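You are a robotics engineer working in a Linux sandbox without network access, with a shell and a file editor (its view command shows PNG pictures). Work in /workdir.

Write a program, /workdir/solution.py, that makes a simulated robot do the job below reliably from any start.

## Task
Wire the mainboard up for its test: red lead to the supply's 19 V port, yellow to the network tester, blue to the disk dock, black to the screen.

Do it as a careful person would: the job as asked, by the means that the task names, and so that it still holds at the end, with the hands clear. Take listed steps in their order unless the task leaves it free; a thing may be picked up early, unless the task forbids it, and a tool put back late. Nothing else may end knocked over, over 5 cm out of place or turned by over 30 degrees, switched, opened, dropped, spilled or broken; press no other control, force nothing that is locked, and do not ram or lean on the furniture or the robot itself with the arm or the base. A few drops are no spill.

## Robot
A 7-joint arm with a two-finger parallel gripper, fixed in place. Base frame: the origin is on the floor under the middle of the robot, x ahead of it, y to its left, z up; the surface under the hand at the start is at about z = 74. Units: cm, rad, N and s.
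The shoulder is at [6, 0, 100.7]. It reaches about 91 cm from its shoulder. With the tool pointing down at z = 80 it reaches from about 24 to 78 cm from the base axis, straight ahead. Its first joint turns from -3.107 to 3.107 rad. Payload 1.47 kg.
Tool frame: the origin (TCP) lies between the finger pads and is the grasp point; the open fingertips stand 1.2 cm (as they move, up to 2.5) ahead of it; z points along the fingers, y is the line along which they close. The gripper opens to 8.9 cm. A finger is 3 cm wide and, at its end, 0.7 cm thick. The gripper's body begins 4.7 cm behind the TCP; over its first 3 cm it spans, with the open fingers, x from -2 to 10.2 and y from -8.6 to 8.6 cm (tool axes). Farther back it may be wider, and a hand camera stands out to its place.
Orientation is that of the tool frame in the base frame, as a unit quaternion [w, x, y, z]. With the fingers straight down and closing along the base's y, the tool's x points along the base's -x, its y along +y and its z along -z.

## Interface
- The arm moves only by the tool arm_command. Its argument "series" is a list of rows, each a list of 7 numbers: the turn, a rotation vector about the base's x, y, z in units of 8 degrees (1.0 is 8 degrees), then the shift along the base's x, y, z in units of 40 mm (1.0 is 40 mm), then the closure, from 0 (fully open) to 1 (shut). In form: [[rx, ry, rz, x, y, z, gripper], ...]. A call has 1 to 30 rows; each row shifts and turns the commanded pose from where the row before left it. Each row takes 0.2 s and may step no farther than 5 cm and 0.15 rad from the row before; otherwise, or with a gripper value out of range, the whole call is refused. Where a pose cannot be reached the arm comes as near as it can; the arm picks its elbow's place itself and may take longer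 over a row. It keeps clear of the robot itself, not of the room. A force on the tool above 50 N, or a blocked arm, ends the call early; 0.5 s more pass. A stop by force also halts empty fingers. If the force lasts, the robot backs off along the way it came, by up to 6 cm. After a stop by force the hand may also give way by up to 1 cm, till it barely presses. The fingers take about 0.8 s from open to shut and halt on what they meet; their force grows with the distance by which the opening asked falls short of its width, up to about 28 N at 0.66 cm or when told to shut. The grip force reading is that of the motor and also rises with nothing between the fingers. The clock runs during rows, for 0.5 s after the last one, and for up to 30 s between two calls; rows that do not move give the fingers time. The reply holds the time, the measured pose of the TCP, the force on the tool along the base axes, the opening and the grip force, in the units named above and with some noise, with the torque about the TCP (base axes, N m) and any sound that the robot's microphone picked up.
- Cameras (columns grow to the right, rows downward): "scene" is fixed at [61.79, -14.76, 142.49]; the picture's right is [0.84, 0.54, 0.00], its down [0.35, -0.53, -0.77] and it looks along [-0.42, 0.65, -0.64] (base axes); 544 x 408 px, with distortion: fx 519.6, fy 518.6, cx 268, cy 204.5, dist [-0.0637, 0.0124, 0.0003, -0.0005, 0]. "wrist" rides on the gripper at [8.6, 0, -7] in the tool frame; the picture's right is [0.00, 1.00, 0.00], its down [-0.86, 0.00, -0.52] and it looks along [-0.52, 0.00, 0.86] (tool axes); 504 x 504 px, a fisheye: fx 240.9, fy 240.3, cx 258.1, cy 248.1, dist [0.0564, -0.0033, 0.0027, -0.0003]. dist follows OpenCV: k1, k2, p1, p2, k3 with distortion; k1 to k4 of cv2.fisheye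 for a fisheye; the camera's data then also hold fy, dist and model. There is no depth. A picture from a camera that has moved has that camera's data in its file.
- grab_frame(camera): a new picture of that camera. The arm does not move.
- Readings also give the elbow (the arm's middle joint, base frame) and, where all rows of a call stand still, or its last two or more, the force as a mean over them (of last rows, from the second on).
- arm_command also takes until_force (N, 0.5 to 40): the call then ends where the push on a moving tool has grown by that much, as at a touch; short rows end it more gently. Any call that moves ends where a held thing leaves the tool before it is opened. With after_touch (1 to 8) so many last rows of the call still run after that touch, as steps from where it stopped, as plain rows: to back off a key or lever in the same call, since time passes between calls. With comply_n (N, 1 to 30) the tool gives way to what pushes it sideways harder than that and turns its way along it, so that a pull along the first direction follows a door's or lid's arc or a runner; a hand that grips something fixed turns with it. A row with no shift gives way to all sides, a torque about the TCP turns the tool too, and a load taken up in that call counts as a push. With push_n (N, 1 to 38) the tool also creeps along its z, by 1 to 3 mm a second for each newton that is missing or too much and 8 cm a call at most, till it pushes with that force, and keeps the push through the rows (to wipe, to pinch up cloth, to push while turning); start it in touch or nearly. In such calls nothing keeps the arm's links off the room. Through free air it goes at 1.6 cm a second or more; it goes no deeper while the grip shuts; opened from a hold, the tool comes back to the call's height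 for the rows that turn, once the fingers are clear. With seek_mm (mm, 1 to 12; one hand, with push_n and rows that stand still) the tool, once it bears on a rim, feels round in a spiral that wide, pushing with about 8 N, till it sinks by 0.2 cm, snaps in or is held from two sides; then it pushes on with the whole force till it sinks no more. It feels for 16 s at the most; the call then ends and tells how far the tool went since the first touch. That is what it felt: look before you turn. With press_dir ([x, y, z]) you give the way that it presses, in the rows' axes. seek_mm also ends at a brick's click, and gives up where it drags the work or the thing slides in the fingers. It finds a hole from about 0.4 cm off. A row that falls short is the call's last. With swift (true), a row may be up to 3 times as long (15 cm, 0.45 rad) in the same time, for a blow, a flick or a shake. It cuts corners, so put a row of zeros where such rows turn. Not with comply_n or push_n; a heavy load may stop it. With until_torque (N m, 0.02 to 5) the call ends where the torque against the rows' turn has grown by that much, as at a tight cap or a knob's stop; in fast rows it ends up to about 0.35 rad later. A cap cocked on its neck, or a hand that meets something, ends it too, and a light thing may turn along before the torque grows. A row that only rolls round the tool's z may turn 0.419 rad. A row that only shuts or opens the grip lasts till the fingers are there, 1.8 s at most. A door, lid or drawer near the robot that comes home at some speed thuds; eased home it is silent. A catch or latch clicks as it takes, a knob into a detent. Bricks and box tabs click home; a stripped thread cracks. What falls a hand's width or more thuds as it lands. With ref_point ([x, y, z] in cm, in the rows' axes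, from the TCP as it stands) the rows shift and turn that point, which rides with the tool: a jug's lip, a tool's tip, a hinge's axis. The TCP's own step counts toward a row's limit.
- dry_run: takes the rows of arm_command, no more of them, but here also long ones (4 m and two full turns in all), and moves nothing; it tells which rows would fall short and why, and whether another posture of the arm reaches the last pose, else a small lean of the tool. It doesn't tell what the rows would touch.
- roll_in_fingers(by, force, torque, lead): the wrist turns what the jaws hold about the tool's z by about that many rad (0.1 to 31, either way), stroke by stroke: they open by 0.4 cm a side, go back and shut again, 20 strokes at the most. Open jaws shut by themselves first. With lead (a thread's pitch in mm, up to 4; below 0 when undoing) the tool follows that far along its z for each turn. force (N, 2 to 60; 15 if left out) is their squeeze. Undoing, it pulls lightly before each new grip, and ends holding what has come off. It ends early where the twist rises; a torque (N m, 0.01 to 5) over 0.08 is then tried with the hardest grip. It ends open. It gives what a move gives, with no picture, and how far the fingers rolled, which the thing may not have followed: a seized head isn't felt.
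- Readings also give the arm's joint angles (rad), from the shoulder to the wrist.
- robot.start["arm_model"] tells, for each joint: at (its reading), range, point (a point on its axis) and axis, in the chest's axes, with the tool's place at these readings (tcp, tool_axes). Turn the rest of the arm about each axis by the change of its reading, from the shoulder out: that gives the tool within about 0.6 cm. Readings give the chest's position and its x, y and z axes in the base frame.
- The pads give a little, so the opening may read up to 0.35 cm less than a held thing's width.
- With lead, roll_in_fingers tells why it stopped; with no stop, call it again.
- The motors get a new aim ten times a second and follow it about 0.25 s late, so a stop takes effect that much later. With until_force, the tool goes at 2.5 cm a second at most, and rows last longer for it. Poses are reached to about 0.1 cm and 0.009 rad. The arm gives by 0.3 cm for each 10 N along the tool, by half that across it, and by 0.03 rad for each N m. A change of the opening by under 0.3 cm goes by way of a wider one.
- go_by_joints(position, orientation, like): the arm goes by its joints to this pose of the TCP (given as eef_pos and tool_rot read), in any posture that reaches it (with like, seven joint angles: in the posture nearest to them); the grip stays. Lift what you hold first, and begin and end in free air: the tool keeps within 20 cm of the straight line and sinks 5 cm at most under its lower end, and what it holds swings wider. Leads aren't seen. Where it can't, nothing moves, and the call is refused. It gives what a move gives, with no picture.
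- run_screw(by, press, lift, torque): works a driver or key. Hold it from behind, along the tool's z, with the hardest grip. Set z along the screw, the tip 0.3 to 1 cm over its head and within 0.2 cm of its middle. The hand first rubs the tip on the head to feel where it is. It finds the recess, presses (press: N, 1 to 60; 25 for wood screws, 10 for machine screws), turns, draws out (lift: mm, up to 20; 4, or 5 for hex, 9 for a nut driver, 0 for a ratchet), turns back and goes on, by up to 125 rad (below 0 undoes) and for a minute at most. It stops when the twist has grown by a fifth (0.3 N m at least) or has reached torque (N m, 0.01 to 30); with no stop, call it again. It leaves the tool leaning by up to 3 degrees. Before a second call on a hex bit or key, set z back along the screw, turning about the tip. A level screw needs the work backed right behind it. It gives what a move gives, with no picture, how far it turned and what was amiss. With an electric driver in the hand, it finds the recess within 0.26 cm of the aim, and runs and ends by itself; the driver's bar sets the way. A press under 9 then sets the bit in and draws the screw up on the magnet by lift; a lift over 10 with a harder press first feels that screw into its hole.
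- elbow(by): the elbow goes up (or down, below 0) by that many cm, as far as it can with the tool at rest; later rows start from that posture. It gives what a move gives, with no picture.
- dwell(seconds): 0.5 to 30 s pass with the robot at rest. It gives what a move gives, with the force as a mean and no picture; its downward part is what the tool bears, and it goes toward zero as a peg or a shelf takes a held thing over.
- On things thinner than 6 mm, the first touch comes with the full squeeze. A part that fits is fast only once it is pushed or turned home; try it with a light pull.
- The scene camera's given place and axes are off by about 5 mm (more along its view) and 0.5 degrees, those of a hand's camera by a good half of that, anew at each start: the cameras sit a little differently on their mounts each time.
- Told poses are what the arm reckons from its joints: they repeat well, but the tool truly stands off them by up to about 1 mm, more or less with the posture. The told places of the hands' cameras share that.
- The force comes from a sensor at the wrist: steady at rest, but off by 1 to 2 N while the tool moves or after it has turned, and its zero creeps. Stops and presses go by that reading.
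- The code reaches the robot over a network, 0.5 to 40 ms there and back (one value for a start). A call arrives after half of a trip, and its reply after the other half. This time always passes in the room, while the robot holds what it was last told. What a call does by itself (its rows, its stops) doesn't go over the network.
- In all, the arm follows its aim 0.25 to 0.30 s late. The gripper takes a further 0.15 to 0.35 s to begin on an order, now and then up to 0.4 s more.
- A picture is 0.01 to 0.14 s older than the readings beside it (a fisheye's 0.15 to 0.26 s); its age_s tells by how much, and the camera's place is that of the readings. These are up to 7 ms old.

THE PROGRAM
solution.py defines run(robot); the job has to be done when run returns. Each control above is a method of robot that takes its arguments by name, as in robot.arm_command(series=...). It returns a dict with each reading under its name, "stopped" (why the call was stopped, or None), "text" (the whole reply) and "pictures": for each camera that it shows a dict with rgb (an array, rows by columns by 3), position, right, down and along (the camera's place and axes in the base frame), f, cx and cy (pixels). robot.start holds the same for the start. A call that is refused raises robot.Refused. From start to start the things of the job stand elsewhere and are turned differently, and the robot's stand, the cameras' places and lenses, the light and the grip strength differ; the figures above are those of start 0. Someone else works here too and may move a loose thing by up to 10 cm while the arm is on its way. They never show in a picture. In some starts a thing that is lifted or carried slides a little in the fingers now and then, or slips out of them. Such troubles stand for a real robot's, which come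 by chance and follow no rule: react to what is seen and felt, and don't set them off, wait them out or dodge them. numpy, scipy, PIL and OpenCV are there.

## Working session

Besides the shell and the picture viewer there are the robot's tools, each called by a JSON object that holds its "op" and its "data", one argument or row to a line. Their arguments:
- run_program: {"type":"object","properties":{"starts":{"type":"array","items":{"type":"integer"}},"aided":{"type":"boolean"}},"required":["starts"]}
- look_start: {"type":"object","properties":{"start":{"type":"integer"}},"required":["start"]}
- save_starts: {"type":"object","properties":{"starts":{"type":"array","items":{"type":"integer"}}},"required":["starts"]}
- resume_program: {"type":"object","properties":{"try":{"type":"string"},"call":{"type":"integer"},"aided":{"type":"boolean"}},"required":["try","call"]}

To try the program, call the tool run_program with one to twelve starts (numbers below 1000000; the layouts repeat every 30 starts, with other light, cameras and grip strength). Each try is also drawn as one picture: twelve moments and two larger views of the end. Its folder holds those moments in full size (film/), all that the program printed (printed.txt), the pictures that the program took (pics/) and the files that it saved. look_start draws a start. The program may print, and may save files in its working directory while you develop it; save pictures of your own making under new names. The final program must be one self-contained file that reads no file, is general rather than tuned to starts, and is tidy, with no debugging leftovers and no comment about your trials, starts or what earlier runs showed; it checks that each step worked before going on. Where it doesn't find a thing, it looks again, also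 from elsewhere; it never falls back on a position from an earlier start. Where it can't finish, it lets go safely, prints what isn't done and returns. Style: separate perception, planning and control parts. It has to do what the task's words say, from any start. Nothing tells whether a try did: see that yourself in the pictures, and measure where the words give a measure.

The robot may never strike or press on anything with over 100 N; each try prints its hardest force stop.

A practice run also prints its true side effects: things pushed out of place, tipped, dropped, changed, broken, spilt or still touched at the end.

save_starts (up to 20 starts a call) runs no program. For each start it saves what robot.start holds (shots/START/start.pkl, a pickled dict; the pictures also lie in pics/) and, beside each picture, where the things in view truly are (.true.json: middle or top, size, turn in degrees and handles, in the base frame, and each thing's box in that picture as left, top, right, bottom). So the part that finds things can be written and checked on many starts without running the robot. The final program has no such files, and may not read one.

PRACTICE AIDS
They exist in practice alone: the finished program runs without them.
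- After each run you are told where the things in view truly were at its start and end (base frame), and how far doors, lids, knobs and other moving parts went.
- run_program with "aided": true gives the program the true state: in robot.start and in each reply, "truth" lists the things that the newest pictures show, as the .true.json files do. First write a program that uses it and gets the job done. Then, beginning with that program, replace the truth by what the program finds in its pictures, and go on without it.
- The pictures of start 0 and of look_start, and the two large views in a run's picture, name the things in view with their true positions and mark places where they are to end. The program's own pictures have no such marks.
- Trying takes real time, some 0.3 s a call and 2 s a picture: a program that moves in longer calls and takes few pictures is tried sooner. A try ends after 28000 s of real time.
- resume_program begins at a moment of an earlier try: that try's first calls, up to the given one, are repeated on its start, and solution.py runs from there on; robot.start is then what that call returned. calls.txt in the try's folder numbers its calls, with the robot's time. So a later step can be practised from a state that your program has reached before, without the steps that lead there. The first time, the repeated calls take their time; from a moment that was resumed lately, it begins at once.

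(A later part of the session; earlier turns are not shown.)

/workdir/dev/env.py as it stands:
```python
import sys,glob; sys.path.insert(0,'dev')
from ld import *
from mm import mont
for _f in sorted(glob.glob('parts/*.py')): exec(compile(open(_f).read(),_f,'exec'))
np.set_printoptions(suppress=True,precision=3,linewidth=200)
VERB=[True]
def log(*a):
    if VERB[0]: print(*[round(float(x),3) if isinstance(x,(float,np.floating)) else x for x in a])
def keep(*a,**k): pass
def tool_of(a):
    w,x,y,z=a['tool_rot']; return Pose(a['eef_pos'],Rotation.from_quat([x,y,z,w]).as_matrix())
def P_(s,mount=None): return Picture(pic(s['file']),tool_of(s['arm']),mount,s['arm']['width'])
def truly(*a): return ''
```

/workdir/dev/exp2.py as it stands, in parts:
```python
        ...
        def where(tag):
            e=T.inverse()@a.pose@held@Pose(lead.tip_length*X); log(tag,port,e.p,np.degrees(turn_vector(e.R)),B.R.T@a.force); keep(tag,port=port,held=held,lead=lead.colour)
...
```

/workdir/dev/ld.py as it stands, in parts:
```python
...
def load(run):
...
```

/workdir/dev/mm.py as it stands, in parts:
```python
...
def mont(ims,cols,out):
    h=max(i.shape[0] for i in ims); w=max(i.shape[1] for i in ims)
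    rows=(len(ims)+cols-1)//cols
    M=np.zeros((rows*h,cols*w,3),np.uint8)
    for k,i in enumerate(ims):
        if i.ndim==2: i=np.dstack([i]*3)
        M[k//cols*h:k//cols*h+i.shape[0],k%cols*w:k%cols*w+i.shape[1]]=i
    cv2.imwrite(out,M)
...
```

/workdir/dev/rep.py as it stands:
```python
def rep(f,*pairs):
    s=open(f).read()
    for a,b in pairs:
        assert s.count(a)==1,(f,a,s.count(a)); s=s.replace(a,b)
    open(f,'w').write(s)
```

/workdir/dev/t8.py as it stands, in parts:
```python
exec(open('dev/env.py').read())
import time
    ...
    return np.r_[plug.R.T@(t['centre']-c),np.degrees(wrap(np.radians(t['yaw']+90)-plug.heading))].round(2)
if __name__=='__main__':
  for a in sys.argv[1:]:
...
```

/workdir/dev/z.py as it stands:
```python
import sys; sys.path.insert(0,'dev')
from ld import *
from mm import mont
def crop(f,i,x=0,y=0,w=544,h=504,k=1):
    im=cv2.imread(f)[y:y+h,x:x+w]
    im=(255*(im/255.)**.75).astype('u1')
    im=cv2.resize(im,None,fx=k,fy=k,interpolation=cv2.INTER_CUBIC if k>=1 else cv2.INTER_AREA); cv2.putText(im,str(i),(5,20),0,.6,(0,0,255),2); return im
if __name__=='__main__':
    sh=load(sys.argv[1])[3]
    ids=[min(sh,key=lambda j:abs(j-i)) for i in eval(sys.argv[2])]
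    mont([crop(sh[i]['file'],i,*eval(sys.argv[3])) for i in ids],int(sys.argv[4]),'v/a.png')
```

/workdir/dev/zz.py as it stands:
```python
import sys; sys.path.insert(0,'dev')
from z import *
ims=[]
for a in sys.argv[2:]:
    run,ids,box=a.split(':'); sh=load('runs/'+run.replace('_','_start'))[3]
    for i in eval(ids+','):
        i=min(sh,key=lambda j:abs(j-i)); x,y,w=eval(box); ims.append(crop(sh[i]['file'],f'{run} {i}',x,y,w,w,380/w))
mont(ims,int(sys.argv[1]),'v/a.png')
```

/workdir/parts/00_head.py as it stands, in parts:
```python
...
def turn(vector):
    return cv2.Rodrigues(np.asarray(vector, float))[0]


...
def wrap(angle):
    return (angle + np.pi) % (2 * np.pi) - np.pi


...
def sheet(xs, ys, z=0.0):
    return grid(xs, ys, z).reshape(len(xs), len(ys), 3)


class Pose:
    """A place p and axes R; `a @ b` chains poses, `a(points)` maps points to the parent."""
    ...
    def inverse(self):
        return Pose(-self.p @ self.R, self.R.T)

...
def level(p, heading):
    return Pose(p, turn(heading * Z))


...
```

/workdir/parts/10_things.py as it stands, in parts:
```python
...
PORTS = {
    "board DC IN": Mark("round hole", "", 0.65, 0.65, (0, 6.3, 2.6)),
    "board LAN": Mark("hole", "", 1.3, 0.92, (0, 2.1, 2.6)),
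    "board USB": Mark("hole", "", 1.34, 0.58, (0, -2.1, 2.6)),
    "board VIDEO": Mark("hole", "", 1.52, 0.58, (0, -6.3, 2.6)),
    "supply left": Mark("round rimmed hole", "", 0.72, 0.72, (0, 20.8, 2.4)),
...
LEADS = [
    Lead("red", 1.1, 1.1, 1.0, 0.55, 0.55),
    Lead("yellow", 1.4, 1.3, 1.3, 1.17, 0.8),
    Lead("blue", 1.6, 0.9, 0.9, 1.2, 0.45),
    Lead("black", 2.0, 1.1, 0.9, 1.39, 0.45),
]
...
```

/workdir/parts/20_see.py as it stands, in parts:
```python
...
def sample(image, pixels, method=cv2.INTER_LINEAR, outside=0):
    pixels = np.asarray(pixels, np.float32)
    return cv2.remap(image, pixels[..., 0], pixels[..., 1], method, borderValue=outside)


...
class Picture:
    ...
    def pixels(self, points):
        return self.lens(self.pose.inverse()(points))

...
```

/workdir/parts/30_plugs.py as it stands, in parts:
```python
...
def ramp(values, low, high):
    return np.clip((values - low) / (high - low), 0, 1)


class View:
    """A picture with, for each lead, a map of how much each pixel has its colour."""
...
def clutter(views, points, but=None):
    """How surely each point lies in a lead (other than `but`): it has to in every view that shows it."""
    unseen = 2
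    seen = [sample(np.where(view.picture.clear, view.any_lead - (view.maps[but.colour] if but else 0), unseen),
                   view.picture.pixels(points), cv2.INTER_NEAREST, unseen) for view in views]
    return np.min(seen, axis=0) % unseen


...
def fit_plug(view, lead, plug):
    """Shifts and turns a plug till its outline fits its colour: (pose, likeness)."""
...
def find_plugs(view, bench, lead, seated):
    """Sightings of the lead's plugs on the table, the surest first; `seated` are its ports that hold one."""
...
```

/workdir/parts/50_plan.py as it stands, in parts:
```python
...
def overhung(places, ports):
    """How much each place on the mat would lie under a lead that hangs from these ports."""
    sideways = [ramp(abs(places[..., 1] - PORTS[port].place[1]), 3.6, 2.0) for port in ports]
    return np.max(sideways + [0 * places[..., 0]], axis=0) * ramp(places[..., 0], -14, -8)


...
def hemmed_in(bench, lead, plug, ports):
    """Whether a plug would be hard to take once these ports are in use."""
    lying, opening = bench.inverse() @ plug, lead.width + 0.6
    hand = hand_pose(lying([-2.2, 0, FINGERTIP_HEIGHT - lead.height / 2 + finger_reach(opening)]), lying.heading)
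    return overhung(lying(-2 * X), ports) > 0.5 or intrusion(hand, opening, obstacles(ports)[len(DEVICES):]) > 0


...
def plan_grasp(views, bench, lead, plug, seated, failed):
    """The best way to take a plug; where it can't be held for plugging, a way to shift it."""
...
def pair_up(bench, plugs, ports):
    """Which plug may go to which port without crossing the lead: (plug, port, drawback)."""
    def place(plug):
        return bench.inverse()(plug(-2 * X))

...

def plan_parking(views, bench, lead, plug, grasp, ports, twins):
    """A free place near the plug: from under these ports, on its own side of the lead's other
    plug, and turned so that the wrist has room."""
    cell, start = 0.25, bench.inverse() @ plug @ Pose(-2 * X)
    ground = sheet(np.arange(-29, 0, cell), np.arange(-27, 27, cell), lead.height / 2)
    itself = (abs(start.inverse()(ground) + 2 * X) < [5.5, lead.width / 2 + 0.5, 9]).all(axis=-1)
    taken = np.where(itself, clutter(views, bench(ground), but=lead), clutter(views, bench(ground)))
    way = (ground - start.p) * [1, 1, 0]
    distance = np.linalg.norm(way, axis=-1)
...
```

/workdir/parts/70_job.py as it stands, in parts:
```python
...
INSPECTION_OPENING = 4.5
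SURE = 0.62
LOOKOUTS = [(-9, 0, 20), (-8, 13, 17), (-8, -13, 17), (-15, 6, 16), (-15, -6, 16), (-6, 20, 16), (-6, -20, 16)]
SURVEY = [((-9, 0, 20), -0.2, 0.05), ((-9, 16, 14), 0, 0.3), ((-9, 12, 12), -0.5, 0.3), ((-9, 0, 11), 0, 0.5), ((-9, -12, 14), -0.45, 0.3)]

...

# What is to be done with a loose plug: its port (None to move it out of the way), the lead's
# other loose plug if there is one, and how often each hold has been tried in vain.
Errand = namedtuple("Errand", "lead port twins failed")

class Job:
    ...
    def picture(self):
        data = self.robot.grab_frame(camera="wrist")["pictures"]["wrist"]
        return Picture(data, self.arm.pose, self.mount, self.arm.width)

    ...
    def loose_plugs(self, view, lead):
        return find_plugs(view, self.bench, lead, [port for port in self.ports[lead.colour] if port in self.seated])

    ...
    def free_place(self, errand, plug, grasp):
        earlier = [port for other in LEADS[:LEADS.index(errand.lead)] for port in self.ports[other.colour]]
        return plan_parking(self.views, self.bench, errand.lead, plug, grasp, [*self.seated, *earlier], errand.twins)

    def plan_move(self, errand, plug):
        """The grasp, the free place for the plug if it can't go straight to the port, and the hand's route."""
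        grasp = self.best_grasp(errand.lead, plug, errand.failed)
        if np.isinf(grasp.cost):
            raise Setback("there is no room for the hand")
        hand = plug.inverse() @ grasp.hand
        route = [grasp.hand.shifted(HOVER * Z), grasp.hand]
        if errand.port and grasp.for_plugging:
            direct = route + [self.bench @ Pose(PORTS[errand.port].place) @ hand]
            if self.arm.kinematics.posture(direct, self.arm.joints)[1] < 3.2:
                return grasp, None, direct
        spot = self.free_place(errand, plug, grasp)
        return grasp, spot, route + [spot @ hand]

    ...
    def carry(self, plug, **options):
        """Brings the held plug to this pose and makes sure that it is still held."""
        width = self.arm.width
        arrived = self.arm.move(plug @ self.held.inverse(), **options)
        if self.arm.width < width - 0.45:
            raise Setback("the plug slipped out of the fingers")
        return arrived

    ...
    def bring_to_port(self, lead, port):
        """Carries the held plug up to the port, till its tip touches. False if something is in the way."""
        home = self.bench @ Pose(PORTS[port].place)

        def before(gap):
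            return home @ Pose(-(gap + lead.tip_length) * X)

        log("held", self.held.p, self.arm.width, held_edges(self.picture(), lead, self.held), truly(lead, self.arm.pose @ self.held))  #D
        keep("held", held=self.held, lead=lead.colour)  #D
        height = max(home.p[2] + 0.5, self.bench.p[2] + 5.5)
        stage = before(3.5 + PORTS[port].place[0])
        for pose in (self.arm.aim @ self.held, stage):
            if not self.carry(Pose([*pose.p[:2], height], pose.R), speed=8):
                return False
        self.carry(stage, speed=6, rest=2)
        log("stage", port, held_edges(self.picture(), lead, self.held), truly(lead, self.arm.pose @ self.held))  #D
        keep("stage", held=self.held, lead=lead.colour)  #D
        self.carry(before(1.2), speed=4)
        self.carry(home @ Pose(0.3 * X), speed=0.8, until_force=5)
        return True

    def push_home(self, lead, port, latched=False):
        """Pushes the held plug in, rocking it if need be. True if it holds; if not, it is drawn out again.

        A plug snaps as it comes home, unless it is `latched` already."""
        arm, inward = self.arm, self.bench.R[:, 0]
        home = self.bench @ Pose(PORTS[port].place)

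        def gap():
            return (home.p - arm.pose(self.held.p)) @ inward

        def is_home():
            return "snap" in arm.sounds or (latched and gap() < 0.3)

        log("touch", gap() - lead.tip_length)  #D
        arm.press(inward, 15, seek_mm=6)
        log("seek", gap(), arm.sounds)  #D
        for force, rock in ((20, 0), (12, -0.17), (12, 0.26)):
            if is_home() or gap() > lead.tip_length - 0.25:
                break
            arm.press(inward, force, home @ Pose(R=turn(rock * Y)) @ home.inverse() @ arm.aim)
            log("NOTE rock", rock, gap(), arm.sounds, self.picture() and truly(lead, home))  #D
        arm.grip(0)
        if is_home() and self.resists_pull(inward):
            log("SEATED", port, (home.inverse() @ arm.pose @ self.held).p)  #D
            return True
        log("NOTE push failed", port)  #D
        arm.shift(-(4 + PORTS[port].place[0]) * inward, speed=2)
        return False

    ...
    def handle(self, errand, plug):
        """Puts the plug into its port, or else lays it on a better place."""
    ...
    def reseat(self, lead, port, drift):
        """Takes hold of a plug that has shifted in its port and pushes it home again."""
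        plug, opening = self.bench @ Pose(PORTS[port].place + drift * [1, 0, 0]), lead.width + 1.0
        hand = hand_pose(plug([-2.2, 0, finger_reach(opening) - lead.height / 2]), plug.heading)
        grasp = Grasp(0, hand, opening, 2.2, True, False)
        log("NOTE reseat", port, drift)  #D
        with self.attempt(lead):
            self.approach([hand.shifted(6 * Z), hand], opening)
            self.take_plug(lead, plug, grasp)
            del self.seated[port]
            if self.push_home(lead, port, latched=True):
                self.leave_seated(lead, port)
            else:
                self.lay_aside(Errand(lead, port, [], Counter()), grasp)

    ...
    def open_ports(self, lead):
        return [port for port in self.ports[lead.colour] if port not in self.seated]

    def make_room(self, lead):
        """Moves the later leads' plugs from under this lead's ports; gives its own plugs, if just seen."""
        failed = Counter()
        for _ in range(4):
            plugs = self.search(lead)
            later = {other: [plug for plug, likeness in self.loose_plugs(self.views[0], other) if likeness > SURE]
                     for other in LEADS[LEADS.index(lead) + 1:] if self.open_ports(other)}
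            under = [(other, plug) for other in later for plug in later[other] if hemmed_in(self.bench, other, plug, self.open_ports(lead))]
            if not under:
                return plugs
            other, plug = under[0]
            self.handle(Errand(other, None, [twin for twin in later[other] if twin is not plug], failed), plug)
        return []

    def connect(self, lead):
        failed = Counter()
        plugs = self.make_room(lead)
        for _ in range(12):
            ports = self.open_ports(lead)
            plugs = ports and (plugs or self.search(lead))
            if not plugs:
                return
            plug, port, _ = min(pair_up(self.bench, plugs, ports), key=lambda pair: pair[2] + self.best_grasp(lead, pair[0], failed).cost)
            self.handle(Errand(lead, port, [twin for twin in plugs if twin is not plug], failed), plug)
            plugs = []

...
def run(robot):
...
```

{"op": "run_program", "data": {
  "starts": [70,68,32,33],
  "aided": true
}}

```text
start 70: the program ran to its end; ended at 685 s after 395 calls; force stops 0; side effects: none; picture: runs/011_start70/film.png
truly, at the start (base frame, cm): red lead middle [27.3, 33.6, 74.2]; red plug middle [30.2, 44.6, 74.5], turned -31.0 degrees; red plug middle [35.5, 41.4, 74.5], turned -31.0 degrees; yellow lead middle [34.6, 43.0, 74.4]; yellow plug middle [40.4, 53.1, 74.6], turned -49.0 degrees; yellow plug middle [44.5, 48.5, 74.6], turned -49.0 degrees; blue lead middle [38.9, 26.4, 74.2]; blue plug middle [41.7, 37.4, 74.4], turned -30.0 degrees; blue plug middle [47.1, 34.3, 74.4], turned -30.0 degrees; black lead middle [47.2, 19.1, 74.3]; black plug middle [55.3, 26.9, 74.5], turned -62.0 degrees; black plug middle [58.2, 21.4, 74.5], turned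 -62.0 degrees
truly, at the end (base frame, cm): red lead middle [33.2, 48.7, 75.5]; red plug middle [35.5, 61.0, 76.4], turned -45.0 degrees; red plug middle [45.8, 50.8, 76.6], turned -45.0 degrees; yellow lead middle [37.8, 46.0, 76.9]; yellow plug middle [42.8, 57.5, 81.4], turned -45.0 degrees; yellow plug middle [48.9, 47.9, 76.6], turned -45.0 degrees; blue lead middle [48.2, 33.1, 75.3]; blue plug middle [51.6, 44.7, 76.5], turned -45.0 degrees; blue plug middle [59.6, 36.9, 76.5], turned -46.0 degrees; black lead middle [53.9, 30.0, 77.1]; black plug middle [54.7, 41.8, 76.5], turned -45.0 degrees; black plug middle [65.9, 34.2, 81.3], turned -45.0 degrees; red tape gun middle [18.6, 66.5, 76.9], turned 55.0 degrees; hinge box middle [18.6, 87.2, 75.2], turned 45.0 degrees; brown carton right top flap middle [8.0, 82.9, 74.4], turned to -0.0 degrees (shut 90.0, open 0.0); brown carton right wall middle [2.3, 77.3, 74.4], turned to 2.0 degrees (shut 90.0, open 0.0)
truly, parts that move: brown carton right wall turns from 90 (shut) to 0 (open) degrees: 2 at the start, 2 to 2 on the way, 2 at the end; brown carton right bottom flap turns from 90 (shut) to 0 (open) degrees: -0 at the start, -0 to -0 on the way, -0 at the end; brown carton right top flap turns from 90 (shut) to 0 (open) degrees: -0 at the start, -0 to -0 on the way, -0 at the end
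Done: the red lead joins board DC IN and supply left.
Done: the yellow lead joins board LAN and tester LAN.
Done: the blue lead joins board USB and dock USB.
Done: the black lead joins board VIDEO and screen VIDEO.

start 68: the program ran to its end; ended at 966 s after 620 calls; force stops 0; side effects: none; picture: runs/011_start68/film.png
truly, at the start (base frame, cm): red lead middle [17.2, 61.1, 74.3]; red plug middle [27.4, 66.2, 74.5], turned -79.0 degrees; red plug middle [28.5, 60.1, 74.5], turned -79.0 degrees; yellow lead middle [23.4, 47.9, 74.3]; yellow plug middle [32.6, 54.8, 74.6], turned -69.0 degrees; yellow plug middle [34.9, 49.0, 74.6], turned -69.0 degrees; blue lead middle [31.9, 47.4, 74.3]; blue plug middle [41.1, 54.1, 74.4], turned -70.0 degrees; blue plug middle [43.2, 48.2, 74.4], turned -70.0 degrees; black lead middle [28.6, 30.7, 74.2]; black plug middle [37.3, 38.0, 74.5], turned -66.0 degrees; black plug middle [39.8, 32.4, 74.5], turned -66.0 degrees
truly, at the end (base frame, cm): red lead middle [26.5, 55.4, 75.8]; red plug middle [28.5, 68.1, 76.5], turned -45.0 degrees; red plug middle [38.7, 57.8, 76.6], turned -45.0 degrees; yellow lead middle [30.5, 53.5, 76.9]; yellow plug middle [35.7, 64.6, 81.4], turned -45.0 degrees; yellow plug middle [41.8, 55.0, 76.6], turned -45.0 degrees; blue lead middle [41.1, 42.1, 75.4]; blue plug middle [52.5, 44.0, 76.5], turned -48.0 degrees; blue plug middle [44.6, 51.8, 76.5], turned -44.0 degrees; black lead middle [47.5, 36.8, 76.7]; black plug middle [47.6, 48.9, 76.7], turned -45.0 degrees; black plug middle [58.8, 41.2, 81.0], turned -45.0 degrees; red tape gun middle [11.5, 73.6, 76.9], turned 55.0 degrees; hinge box middle [11.5, 94.3, 75.2], turned 45.0 degrees; brown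 carton right top flap middle [0.9, 90.0, 74.4], turned to -0.0 degrees (shut 90.0, open 0.0); brown carton right wall middle [-4.7, 84.3, 74.4], turned to 2.0 degrees (shut 90.0, open 0.0)
truly, parts that move: brown carton right top flap turns from 90 (shut) to 0 (open) degrees: -0 at the start, -0 to -0 on the way, -0 at the end; brown carton right wall turns from 90 (shut) to 0 (open) degrees: 2 at the start, 2 to 2 on the way, 2 at the end; brown carton right bottom flap turns from 90 (shut) to 0 (open) degrees: -0 at the start, -0 to -0 on the way, -0 at the end
The red lead: something is in the fingers' way.
The yellow lead: something is in the fingers' way.
The black lead: something is in the fingers' way.
Done: the red lead joins board DC IN and supply left.
Done: the yellow lead joins board LAN and tester LAN.
Done: the blue lead joins board USB and dock USB.
Done: the black lead joins board VIDEO and screen VIDEO.

start 32: the program ran to its end; ended at 562 s after 332 calls; force stops 0; side effects: none; picture: runs/011_start32/film.png
truly, at the start (base frame, cm): red lead middle [11.2, 39.7, 74.3]; red plug middle [17.6, 49.1, 74.5], turned -51.0 degrees; red plug middle [21.5, 44.3, 74.5], turned -50.0 degrees; yellow lead middle [24.7, 37.0, 74.3]; yellow plug middle [31.2, 46.5, 74.6], turned -50.0 degrees; yellow plug middle [35.2, 41.7, 74.6], turned -50.0 degrees; blue lead middle [33.6, 21.3, 74.4]; blue plug middle [36.7, 33.1, 74.4], turned -27.0 degrees; blue plug middle [40.4, 28.7, 74.4], turned -20.0 degrees; black lead middle [40.7, 18.0, 74.4]; black plug middle [47.4, 26.5, 74.5], turned -56.0 degrees; black plug middle [51.7, 22.1, 74.5], turned -56.0 degrees
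truly, at the end (base frame, cm): red lead middle [22.8, 44.8, 75.3]; red plug middle [24.9, 57.4, 76.4], turned -45.0 degrees; red plug middle [35.2, 47.2, 76.6], turned -45.0 degrees; yellow lead middle [26.7, 43.2, 76.7]; yellow plug middle [32.2, 54.0, 81.4], turned -45.0 degrees; yellow plug middle [38.2, 44.4, 76.5], turned -45.0 degrees; blue lead middle [37.6, 29.4, 75.3]; blue plug middle [41.0, 41.0, 76.6], turned -43.0 degrees; blue plug middle [48.9, 33.2, 76.3], turned -46.0 degrees; black lead middle [43.5, 26.4, 76.7]; black plug middle [44.1, 38.2, 76.5], turned -45.0 degrees; black plug middle [55.1, 30.6, 81.3], turned -46.0 degrees; red tape gun middle [8.0, 63.0, 76.9], turned 55.0 degrees; hinge box middle [8.0, 83.7, 75.2], turned 45.0 degrees; brown carton right top flap middle [-2.6, 79.4, 74.4], turned to -0.0 degrees (shut 90.0, open 0.0); brown carton right wall middle [-8.3, 73.7, 74.4], turned to 2.0 degrees (shut 90.0, open 0.0)
truly, parts that move: brown carton right wall turns from 90 (shut) to 0 (open) degrees: 2 at the start, 2 to 2 on the way, 2 at the end; brown carton right top flap turns from 90 (shut) to 0 (open) degrees: -0 at the start, -0 to -0 on the way, -0 at the end; brown carton right bottom flap turns from 90 (shut) to 0 (open) degrees: -0 at the start, -0 to -0 on the way, -0 at the end; brown carton back top flap turns from 90 (shut) to 0 (open) degrees: 0 at the start, 0 to 0 on the way, 0 at the end
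Done: the red lead joins board DC IN and supply left.
Done: the yellow lead joins board LAN and tester LAN.
Done: the blue lead joins board USB and dock USB.
Done: the black lead joins board VIDEO and screen VIDEO.

start 33: the program ran to its end; ended at 641 s after 390 calls; force stops 0; side effects: none; picture: runs/011_start33/film.png
truly, at the start (base frame, cm): red lead middle [21.3, 42.5, 74.3]; red plug middle [27.2, 52.2, 74.5], turned -47.0 degrees; red plug middle [31.4, 47.7, 74.5], turned -47.0 degrees; yellow lead middle [25.5, 33.9, 74.3]; yellow plug middle [33.7, 41.9, 74.6], turned -61.0 degrees; yellow plug middle [36.7, 36.5, 74.6], turned -61.0 degrees; blue lead middle [35.9, 22.7, 74.2]; blue plug middle [42.0, 32.3, 74.4], turned -49.0 degrees; blue plug middle [46.1, 27.6, 74.4], turned -49.0 degrees; black lead middle [44.9, 9.1, 74.3]; black plug middle [47.1, 20.2, 74.5], turned -27.0 degrees; black plug middle [52.6, 17.4, 74.5], turned -27.0 degrees; red tape gun middle [11.5, 59.5, 76.9], turned 55.0 degrees
truly, at the end (base frame, cm): red lead middle [26.3, 41.3, 75.4]; red plug middle [28.5, 53.9, 76.4], turned -45.0 degrees; red plug middle [38.7, 43.7, 76.6], turned -45.0 degrees; yellow lead middle [30.3, 39.5, 76.8]; yellow plug middle [35.7, 50.5, 81.4], turned -45.0 degrees; yellow plug middle [41.8, 40.8, 76.6], turned -45.0 degrees; blue lead middle [41.1, 26.1, 75.3]; blue plug middle [44.7, 37.7, 76.5], turned -44.0 degrees; blue plug middle [52.5, 29.8, 76.5], turned -46.0 degrees; black lead middle [46.8, 23.0, 77.1]; black plug middle [47.6, 34.7, 76.5], turned -44.0 degrees; black plug middle [58.8, 27.1, 81.3], turned -45.0 degrees; red tape gun middle [11.5, 59.5, 76.9], turned 55.0 degrees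; hinge box middle [11.5, 80.1, 75.2], turned 45.0 degrees; brown carton right top flap middle [0.9, 75.9, 74.4], turned to -0.0 degrees (shut 90.0, open 0.0); brown carton right wall middle [-4.7, 70.2, 74.4], turned to 2.0 degrees (shut 90.0, open 0.0)
truly, parts that move: brown carton right wall turns from 90 (shut) to 0 (open) degrees: 2 at the start, 2 to 2 on the way, 2 at the end; brown carton right bottom flap turns from 90 (shut) to 0 (open) degrees: -0 at the start, -0 to -0 on the way, -0 at the end; brown carton back wall turns from 90 (shut) to 0 (open) degrees: 178 at the start, 178 to 178 on the way, 178 at the end; brown carton back top flap turns from 90 (shut) to 0 (open) degrees: 0 at the start, 0 to 0 on the way, 0 at the end; brown carton right top flap turns from 90 (shut) to 0 (open) degrees: -0 at the start, -0 to -0 on the way, -0 at the end
The red lead: something is in the fingers' way.
Done: the red lead joins board DC IN and supply left.
Done: the yellow lead joins board LAN and tester LAN.
Done: the blue lead joins board USB and dock USB.
Done: the black lead joins board VIDEO and screen VIDEO.
```

```bash
cd /workdir; for r in 70 68 32 33; do echo == $r; grep -v '   \. ' runs/011_start$r/log.txt | grep -E 'NOTE|stage|seek|share|SETBACK' | sed 's/  */ /g; s/\[ /[/g; s/ \]/]/g; s/true: //; s/ h [0-9.]*//; s/NOTE //' | awk '/ pitch | reseat /{printf "\n%s",$0; next} /stage/{printf " | tilt %s",$NF; next} /share/{$1="";$2="";$3="";$4="";printf " =>%s",$0;next} {$1=""; printf " |%s",$0}' | sed 's/  */ /g' | cut -c1-420; echo; done
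```

```text
== 70

[35] pitch board DC IN 17 | tilt 73 | seek 0.575 | rock 0 0.199 d[-0.33 0.02 1.04] yaw -0 tilt 64 | rock -0.17 0.272 d[-0.47 0.02 0.74] yaw -0 tilt 73 | rock 0.26 0.211 d[-0.26 -0.05 1.24] yaw 1 tilt 59 | push failed board DC IN
[74] pitch supply left -13 | tilt 90 | seek -0.029 snap => 1.0 d[0.03 0.02 0.14] yaw -0 tilt 88 | tilt 92 | seek 0.132 snap => IN 1.0 d[0.03 -0.05 0.14] yaw -0 tilt 88
[143] pitch tester LAN 12 | tilt 78 | seek 0.591 | rock 0 0.559 d[-0.57 -0.09 0.54] yaw 1 tilt 77 | rock -0.17 0.258 d[-0.29 -0.09 0.14] yaw 1 tilt 87 | rock 0.26 0.129 d[-0.15 -0.09 0.44] yaw 1 tilt 79 | push failed tester LAN | tilt 90 | seek -0.022 snap => 1.0 d[0.06 -0.02 0.04] yaw -0 tilt 89
[208] pitch board LAN -8 | tilt 98 | seek -0.085 snap => 1.0 d[0.09 -0.02 0.04] yaw -0 tilt 91
[235] pitch board USB -13 | tilt 103 | seek 0.123 snap => 1.0 d[0. -0.07 -0.16] yaw 1 tilt 96
[261] pitch dock USB 12 | tilt 78 | seek 0.326 | rock 0 0.204 d[-0.21 0.03 0.64] yaw -1 tilt 74 | rock -0.17 -0.117 snap d[0.07 0.03 0.24] yaw -1 tilt 84 => 1.0 d[0.07 0.03 0.14] yaw -1 tilt 86
[294] pitch board VIDEO -8 | tilt 96 | seek -0.099 snap => 1.0 d[0.07 -0.04 -0.06] yaw -0 tilt 93
[321] pitch screen VIDEO 17 | tilt 90 | seek 0.03 snap => 1.0 d[0.12 -0.03 0.14] yaw -0 tilt 88

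== 68

[34] pitch board DC IN 12 | tilt 78 | seek 0.475 | rock 0 0.468 d[-0.29 -0.02 0.96] yaw -0 tilt 71 | rock -0.17 0.458 d[-0.36 0.05 0.56] yaw -0 tilt 80 | rock 0.26 0.477 d[-0.22 0.05 1.06] yaw -0 tilt 66 | push failed board DC IN
[70] pitch supply left -8 | SETBACK something is in the fingers' way | tilt 90 | seek -0.197 snap => 1.0 d[0.14 0.04 0.26] yaw -0 tilt 88 | tilt 90 | seek -0.047 snap => IN 1.0 d[0.06 0.05 0.26] yaw -0 tilt 87 | draw clear 0.704
[151] pitch board LAN 17 | tilt 73 | seek 0.753 | rock 0 0.584 d[-0.44 0.07 0.96] yaw -1 tilt 71 | rock -0.17 0.497 d[-0.44 0.07 0.56] yaw -1 tilt 81 | rock 0.26 0.623 d[-0.44 0.07 1.06] yaw -1 tilt 67 | push failed board LAN | tilt 90 | seek -0.033 snap => 1.0 d[0.12 0.07 0.16] yaw -0 tilt 90
[213] pitch tester LAN -13 | SETBACK something is in the fingers' way | tilt 90 | seek -0.07 snap => 1.0 d[0.1 0.07 0.16] yaw -0 tilt 89
[255] pitch board USB -8 | tilt 98 | seek -0.006 snap => 1.0 d[0.11 0.1 0.06] yaw -0 tilt 93
[349] pitch dock USB 17 | tilt 73 | seek 0.58 | rock 0 0.612 d[-0.32 -0.01 1.16] yaw 1 tilt 65 | rock -0.17 0.491 d[-0.32 -0.01 0.76] yaw 1 tilt 74 | rock 0.26 0.622 d[-0.32 -0.01 1.26] yaw 1 tilt 64 | push failed dock USB | tilt 85 | seek -0.019 snap => 1.0 d[0.1 0.13 0.26] yaw -3 tilt 87
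[413] pitch screen VIDEO -13 | tilt 103 | seek 0.01 snap => 1.0 d[0.01 0.06 -0.04] yaw -0 tilt 96
[440] pitch board VIDEO 12 | SETBACK something is in the fingers' way | tilt 90 | seek 0.02 snap => 1.0 d[0.11 0.06 0.26] yaw -0 tilt 87
[514] reseat board DC IN [-0.18 0.09 0.] | seek 0.011 => IN 1.0 d[0.06 0.05 0.16] yaw -0 tilt 90
[571] reseat supply left [-0.18 -0.12 0.] | seek -0.126 => 1.0 d[0.14 0.04 0.26] yaw -0 tilt 88

== 32

[35] pitch supply left 17 | tilt 73 | seek 0.525 | rock 0 0.532 d[-0.49 -0.01 0.97] yaw -0 tilt 66 | rock -0.17 0.509 d[-0.49 -0.01 0.57] yaw -0 tilt 75 | rock 0.26 0.412 d[-0.35 -0.01 1.07] yaw -0 tilt 61 | push failed supply left | tilt 90 | seek 0.019 snap => 1.0 d[-0.06 -0.01 0.07] yaw -0 tilt 88
[97] pitch board DC IN -13 | tilt 103 | seek -0.156 snap => IN 1.0 d[0. -0.01 -0.03] yaw 1 tilt 91
[123] pitch tester LAN 12 | tilt 78 | seek 0.594 | rock 0 0.269 d[-0.38 0.02 0.27] yaw -0 tilt 83 | rock -0.17 -0.187 snap d[0.04 0.02 -0.13] yaw -0 tilt 92 => 1.0 d[0.04 0.02 -0.03] yaw -0 tilt 91
[155] pitch board LAN -8 | tilt 98 | seek 0.066 snap => 1.0 d[-0.01 0.09 -0.13] yaw -0 tilt 92
[182] pitch dock USB -13 | tilt 103 | seek 0.139 snap => 1.0 d[-0.1 -0.07 -0.13] yaw -0 tilt 94
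[212] pitch board USB 12 | tilt 78 | seek 0.447 | rock 0 0.489 d[-0.31 -0.02 0.77] yaw -0 tilt 71 | rock -0.17 0.22 d[-0.16 -0.02 0.27] yaw -0 tilt 81 | rock 0.26 0.232 snap d[-0.02 -0.02 0.67] yaw 1 tilt 72 => 1.0 d[-0.24 -0.09 0.07] yaw 2 tilt 89
[249] pitch board VIDEO -8 | tilt 97 | seek -0.048 snap => 1.0 d[0.05 0.01 -0.13] yaw -0 tilt 94
[276] pitch screen VIDEO 17 | tilt 76 | seek 0.208 snap => 1.0 d[-0.13 0.08 0.07] yaw -1 tilt 88

== 33

[34] pitch board DC IN 17 | tilt 74 | seek 0.435 | rock 0 0.127 d[-0.37 0.11 0.72] yaw 0 tilt 72 | rock -0.17 0.057 d[-0.37 0.11 0.42] yaw -1 tilt 81 | rock 0.26 0.047 d[-0.23 0.11 0.92] yaw 0 tilt 67 | push failed board DC IN | tilt 90 | seek -0.018 snap => IN 1.0 d[0.05 0.11 0.12] yaw 0 tilt 88
[97] pitch supply left -13 | SETBACK something is in the fingers' way | tilt 90 | seek -0.029 snap => 1.0 d[0.04 0.04 0.02] yaw 0 tilt 89
[150] pitch tester LAN 12 | tilt 78 | seek 0.58 | rock 0 0.421 d[-0.41 0.07 0.42] yaw 0 tilt 80 | rock -0.17 -0.136 snap d[0.08 0.15 0.02] yaw 0 tilt 90 => 1.0 d[0.08 0.15 0.02] yaw 0 tilt 90
[182] pitch board LAN -8 | tilt 98 | seek 0.005 snap => 1.0 d[0.04 0.07 0.02] yaw 0 tilt 90
[210] pitch board USB -13 | tilt 103 | seek -0.058 snap => 1.0 d[0.11 0.03 -0.08] yaw 0 tilt 94
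[237] pitch dock USB 12 | tilt 78 | seek 0.235 | rock 0 0.155 d[-0.1 0.13 0.52] yaw -1 tilt 76 | rock -0.17 -0.06 snap d[0.11 0.06 0.22] yaw -1 tilt 85 => 1.0 d[0.11 0.06 0.12] yaw -1 tilt 86
[269] pitch board VIDEO -8 | tilt 98 | seek -0.083 snap => 1.0 d[0.04 0.06 -0.08] yaw 0 tilt 93
[297] pitch screen VIDEO 17 | tilt 73 | seek 0.505 | rock 0 0.37 d[-0.48 0.06 1.12] yaw 0 tilt 64 | rock -0.17 0.216 d[-0.33 0.06 0.72] yaw 0 tilt 74 | rock 0.26 1.401 d[-1.39 0.13 1.22] yaw 0 tilt 58 | push failed screen VIDEO | tilt 90 | seek -0.047 snap => 1.0 d[0.09 0.06 0.12] yaw 0 tilt 88
```

```bash
cd /workdir && grep -E '\] (park|hover|take)' runs/011_start68/log.txt | sed 's/  */ /g' | cut -c1-100 | awk '/hover/{h=$0} /take/{t=$3" "$4} /park/{print h,"|",t,"|",$0}'; grep 'cand blue' runs/011_start68/log.txt | head -14 | cut -c1-60;  python3 dev/zz.py 4 011_68:120,135,148,250,280,300,320,345:70,60,360
```

```text
[15] hover yellow None 0.064 1.9 | 0.066 1.9 | [22] park [-6.699 7.875 0.647] [-3.257 11.418 0.65 ]
[31] hover red board DC IN 0.602 1.9 | 0.737 1.9 | [58] park [-4.477 6.26 2.87 ] [-7.503 8.105 0.55 ]
[129] hover blue None 0.416 2.2 | 0.365 2.2 | [138] park [-1.813 1.295 0.833] [-17.089 20.341 0.45 ]
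[148] hover yellow board LAN 0.173 1.9 | 0.142 1.9 | [175] park [-4.623 2.11 2.909] [-8. 1. 0.65]
[299] hover blue dock USB 2.158 0.3 | 1.931 0.3 | [307] park [-16.165 21.712 0.408] [-9.617 17.675 0.45 ]
[328] hover blue dock USB 2.829 5.0 | 2.349 5.0 | [336] park [-9.663 18.434 0.45 ] [-12.504 22.827 0.45 ]
[345] hover blue dock USB 0.044 1.9 | 0.0 1.9 | [373] park [ -4.622 -13.352 2.695] [ -8.25 -13.75 0.45]
[447] hover black board VIDEO 1.427 3.1 | 2.014 5.0 | [455] park [-13.86 -6.773 0.55 ] [-14.268 -10.25 0.55 ]
[15] cand blue [-3.716 -4.451] -25 0.865 true: d[-0.01  0.18
[15] cand blue [-1.132  1.194] -25 0.828 true: d[0.08 0.23 0
[31] cand blue [-3.698 -4.462] -25 0.872 true: d[-0.03  0.18
[31] cand blue [-1.132  1.194] -25 0.845 true: d[0.08 0.23 0
[129] cand blue [-3.705 -4.434] -25 0.882 true: d[-0.01  0.1
[129] cand blue [-1.099  1.18 ] -25 0.837 true: d[0.05 0.23 
[131] cand blue [-3.759 -4.356] -25 0.908 true: d[0.07 0.11 
[131] cand blue [-1.141  1.311] -25 0.902 true: d[0.14 0.13 
[148] cand blue [-3.752 -4.434] -25 0.87 true: d[0.03 0.18 0
[148] cand blue [-16.239  21.719] 66 0.493 true: d[0.19 0.05
[246] cand blue [-3.769 -4.32 ] -25 0.889 true: d[0.1  0.08 
[249] cand blue [-3.746 -4.251] -24 0.845 true: d[0.11 0.04 
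[249] cand blue [-16.299  21.699] 67 0.596 true: d[0.23 0.03
[252] cand blue [-3.733 -4.323] -24 0.869 true: d[0.06 0.1  
```

View /workdir/v/a.png

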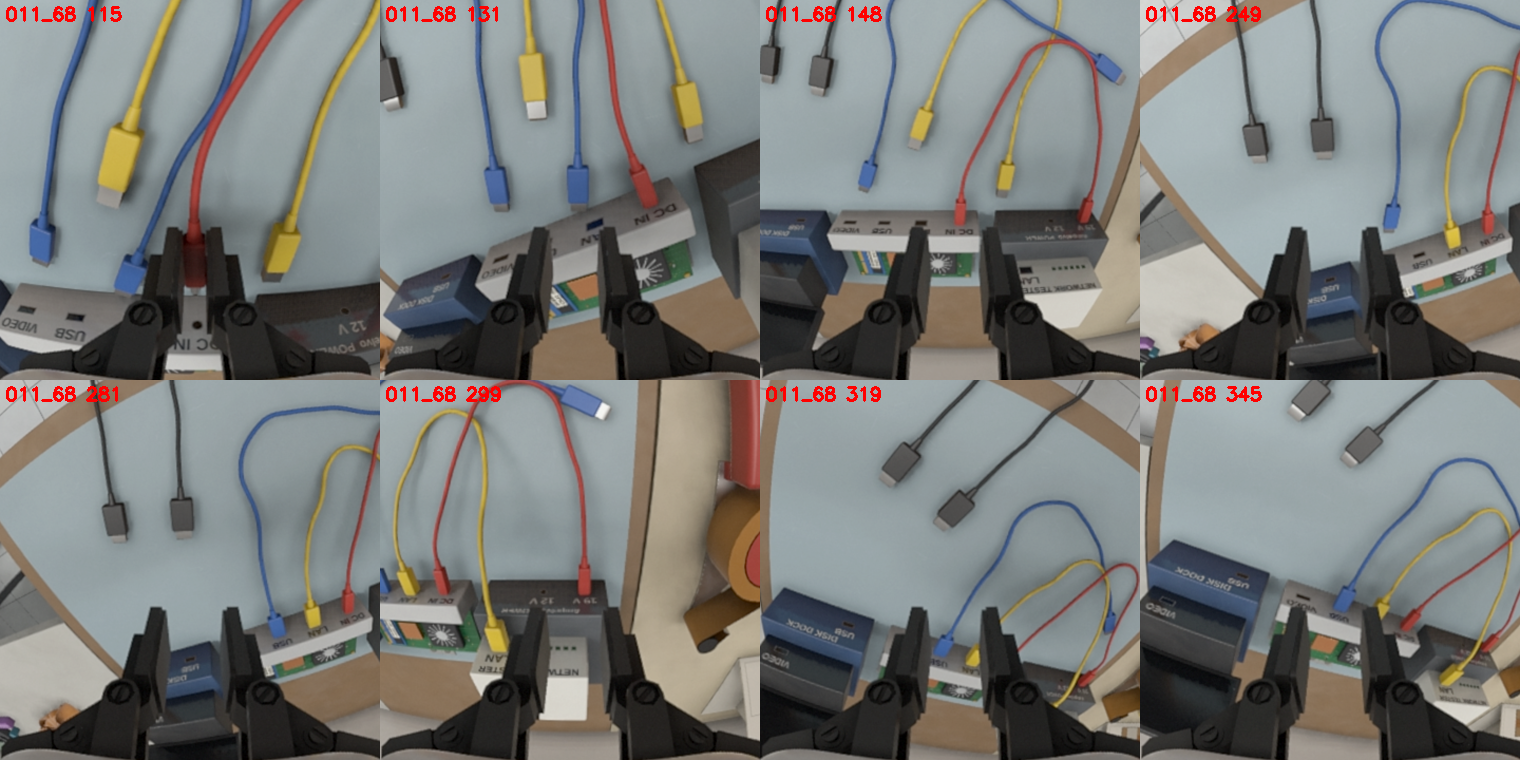

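```bash
cd /workdir && python3 - <<'E'
exec(open('dev/rep.py').read())
s=open('parts/50_plan.py').read()
a=s.index('def plan_parking')
s=s[:a]+'''def plan_parking(views, bench, lead, plug, grasp, port, seated, earlier):
    """A free place near the plug and towards its port, turned so that the wrist has room.

    It lies clear of the leads that hang from the `seated` ports or will hang from the `earlier` ones."""
    cell, start = 0.2, bench.inverse() @ plug @ Pose(-2 * X)
    ground = sheet(np.arange(-29, 0, cell), np.arange(-27, 27, cell), lead.height / 2)
    itself = (abs(start.inverse()(ground) + 2 * X) < [5.5, lead.width / 2 + 0.5, 9]).all(axis=-1)
    taken = np.where(itself, clutter(views, bench(ground), but=lead), clutter(views, bench(ground)))
    bulky = cv2.morphologyEx(taken, cv2.MORPH_OPEN, np.ones((4, 4)))
    way = (ground - start.p) * [1, 1, 0]
    distance = np.linalg.norm(way, axis=-1)
    outside = np.maximum(abs(ground[..., :2] - (-12, 0)) - (6.5, 21), 0).max(axis=-1)
    way_cost = (0.08 * distance + 0.006 * distance ** 2 + 3 * ramp(distance, 3.5, 2)
                + sum(overhung(start.p + share * way - 3 * X, seated) for share in (0.25, 0.5, 0.75)))
    place_cost = (0.1 * abs(ground[..., 1] - PORTS[port].place[1]) + 4 * overhung(ground, [*seated, *earlier])
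                  + 0.15 * outside ** 2 + 9 * (ground[..., 0] > -5.5))
    bearing = wrap(np.arctan2(plug.p[1], plug.p[0]) - bench.heading)
    headings = bearing - np.clip(bearing, -0.15, 0.15) + np.array([0, 0.3, -0.3])
    if grasp.by_cable:
        way_cost += 0.4 * ramp(grasp.hold, 4.5, 8) * (distance + way @ start.R[:, 0])
        headings = [start.heading]
    span = np.arange(-25, 26) * cell
    options = []
    for heading in headings:
        along, across, _ = np.moveaxis(sheet(span, span) @ turn(heading * Z), -1, 0)
        under, beside = (ramp(abs(along - 0.4), 3.8, 2.8) * ramp(abs(across) - lead.width / 2, *edge) for edge in ((0.6, 0.2), (2.2, 1.0)))
        crowding = (cv2.filter2D(taken, -1, 0.7 * under + 0.4 * beside) + cv2.filter2D(bulky, -1, 0.8 * beside)) * cell ** 2
        kink = 0 if grasp.by_cable else abs(way @ start.R[:, 1] - 9 * np.sin(heading - start.heading))
        cost = way_cost + place_cost + crowding + abs(heading - headings[0]) + 0.12 * kink
        options.append((cost.min(), level(ground.reshape(-1, 3)[cost.argmin()], heading)))
    return bench @ min(options, key=lambda option: option[0])[1] @ Pose(2 * X)


'''
open('parts/50_plan.py','w').write(s)
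rep('parts/70_job.py',
('''# What is to be done with a loose plug: its port (None to move it out of the way), the lead's
# other loose plug if there is one, and how often each hold has been tried in vain.
Errand = namedtuple("Errand", "lead port twins failed")''','''# What is to be done with a loose plug: its port, whether it is due there or only in the way,
# and how often each hold has been tried in vain.
Errand = namedtuple("Errand", "lead port due failed")'''),
('grasp, [*self.seated, *earlier], errand.twins)','grasp, errand.port, self.seated, earlier)'),
('if errand.port and grasp.for_plugging','if errand.due and grasp.for_plugging'),
('Errand(lead, port, [], Counter())','Errand(lead, port, True, Counter())'),
('Errand(lead, port, [twin for twin in plugs if twin is not plug], failed)','Errand(lead, port, True, failed)'),
('''    def make_room(self, lead):
''','''    def in_the_way(self, lead):
        """The later leads' plugs that lie under this lead's ports: (lead, plug, port)."""
        for other in filter(self.open_ports, LEADS[LEADS.index(lead) + 1:]):
            plugs = [plug for plug, likeness in self.loose_plugs(self.views[0], other) if likeness > SURE]
            for plug, port, _ in pair_up(self.bench, plugs, self.open_ports(other)):
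                if hemmed_in(self.bench, other, plug, self.open_ports(lead)):
                    yield other, plug, port

    def make_room(self, lead):
'''),
('''            later = {other: [plug for plug, likeness in self.loose_plugs(self.views[0], other) if likeness > SURE]
                     for other in LEADS[LEADS.index(lead) + 1:] if self.open_ports(other)}
            under = [(other, plug) for other in later for plug in later[other] if hemmed_in(self.bench, other, plug, self.open_ports(lead))]
            if not under:
                return plugs
            other, plug = under[0]
            self.handle(Errand(other, None, [twin for twin in later[other] if twin is not plug], failed), plug)
''','''            other, plug, port = next(self.in_the_way(lead), (None, None, None))
            if not other:
                return plugs
            self.handle(Errand(other, port, False, failed), plug)
'''),
('((20, 0), (12, -0.17), (12, 0.26))','((12, -0.15), (12, -0.15), (20, 0))'),
('''            return home @ Pose(-(gap + lead.tip_length) * X)
''','''            return home @ Pose(-gap * X, turn(-NOSE_UP * Y)) @ Pose(-lead.tip_length * X)
'''),
('self.carry(home @ Pose(0.3 * X), speed=0.8','self.carry(before(-lead.tip_length - 0.3), speed=0.8'),
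('SURE = 0.62\n','SURE = 0.62\nNOSE_UP = 0.05  # The push tips the hand, and a plug that goes in nose down jams.\n'),
)
E
cat > dev/t6.py <<'E'
exec(open('dev/env.py').read())
import re
VERB[0]=False
PP={"red": ["board DC IN","supply left"], "yellow": ["board LAN", "tester LAN"],"blue": ["board USB", "dock USB"], "black": ["board VIDEO", "screen VIDEO"]}
def show(run,i,j,lead,seated):
    st,rec,notes,sh=load('runs/'+run); B,m=[Pose(*notes[0][2][k]) for k in 'Bm']
    vs=[View(P_(sh[k],m),B) for k in (i,j)]; own=[p for p in PP[lead.colour] if p in seated]
    ps=[p for p,l in find_plugs(vs[0],B,lead,own)]
    p,port,_=min(pair_up(B,ps,[p for p in PP[lead.colour] if p not in own]),key=lambda p:np.linalg.norm(p[0].p-vs[1].picture.tool.p)); p,f=fit_plug(vs[1],lead,p)
    g=plan_grasp(vs,B,lead,p,seated,Counter()); s=plan_parking(vs,B,lead,p,g,port,seated,[q for o in LEADS[:LEADS.index(lead)] for q in PP[o.colour]])
    k=11; c=B.inverse()(p.p); y0=np.clip(c[1],-12,12)+15
    G=sheet(3-np.arange(29*k)/k,y0-np.arange(30*k)/k,.5); P=vs[0].picture
    im=sample(P.rgb,P.pixels(B(G)),cv2.INTER_CUBIC).clip(0,255).astype('u1')[:,:,::-1].copy()
    def poly(pts,c,closed=True): q=B.inverse()(pts); cv2.polylines(im,[np.c_[(y0-q[:,1])*k,(3-q[:,0])*k].round().astype(np.int32)],closed,c,1)
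    for sd in (1,-1): poly(g.hand([(x,sd*(g.opening/2+y),2.49) for x,y in ((-1.4,0),(1.4,0),(1.4,.85),(-1.4,.85))]),(0,160,0))
    poly(s([(0,-.7,0),(1,0,0),(0,.7,0),(-3,.7,0),(-3,-.7,0)]),(255,0,255))
    cv2.putText(im,f'{run[1:3]}_{run[9:]} {j} {g.cost:.1f}',(3,14),0,.5,(255,255,255),1); return im
def cases(run,what='park'):
    seated=[]
    for l in open(f'runs/{run}/log.txt'):
        w=l.split()
        if len(w)<2 or w[0][0]!='[': continue
        n=int(w[0][1:-1])
        if w[1]=='SEATED': seated.append(l.split('SEATED ')[1].split(' [')[0])
        if w[1]=='hover': i=n; lead=next(x for x in LEADS if x.colour==w[2])
        if w[1]=='take' and w[-1]=='False': yield run,i,n,lead,list(seated)
if __name__=='__main__':
    ims=[]
    for r in sys.argv[1:]:
        for c in list(cases(r.replace('_','_start')))[:3]:
            try: ims.append(show(*c))
            except Exception as e: print(c[:3],repr(e))
    mont(ims[:20],5,'v/a.png')
E
python3 dev/t6.py 010_38 010_17 010_18 010_19 010_37 010_42 010_46 009_10 009_16
```

```text
(no output)
```

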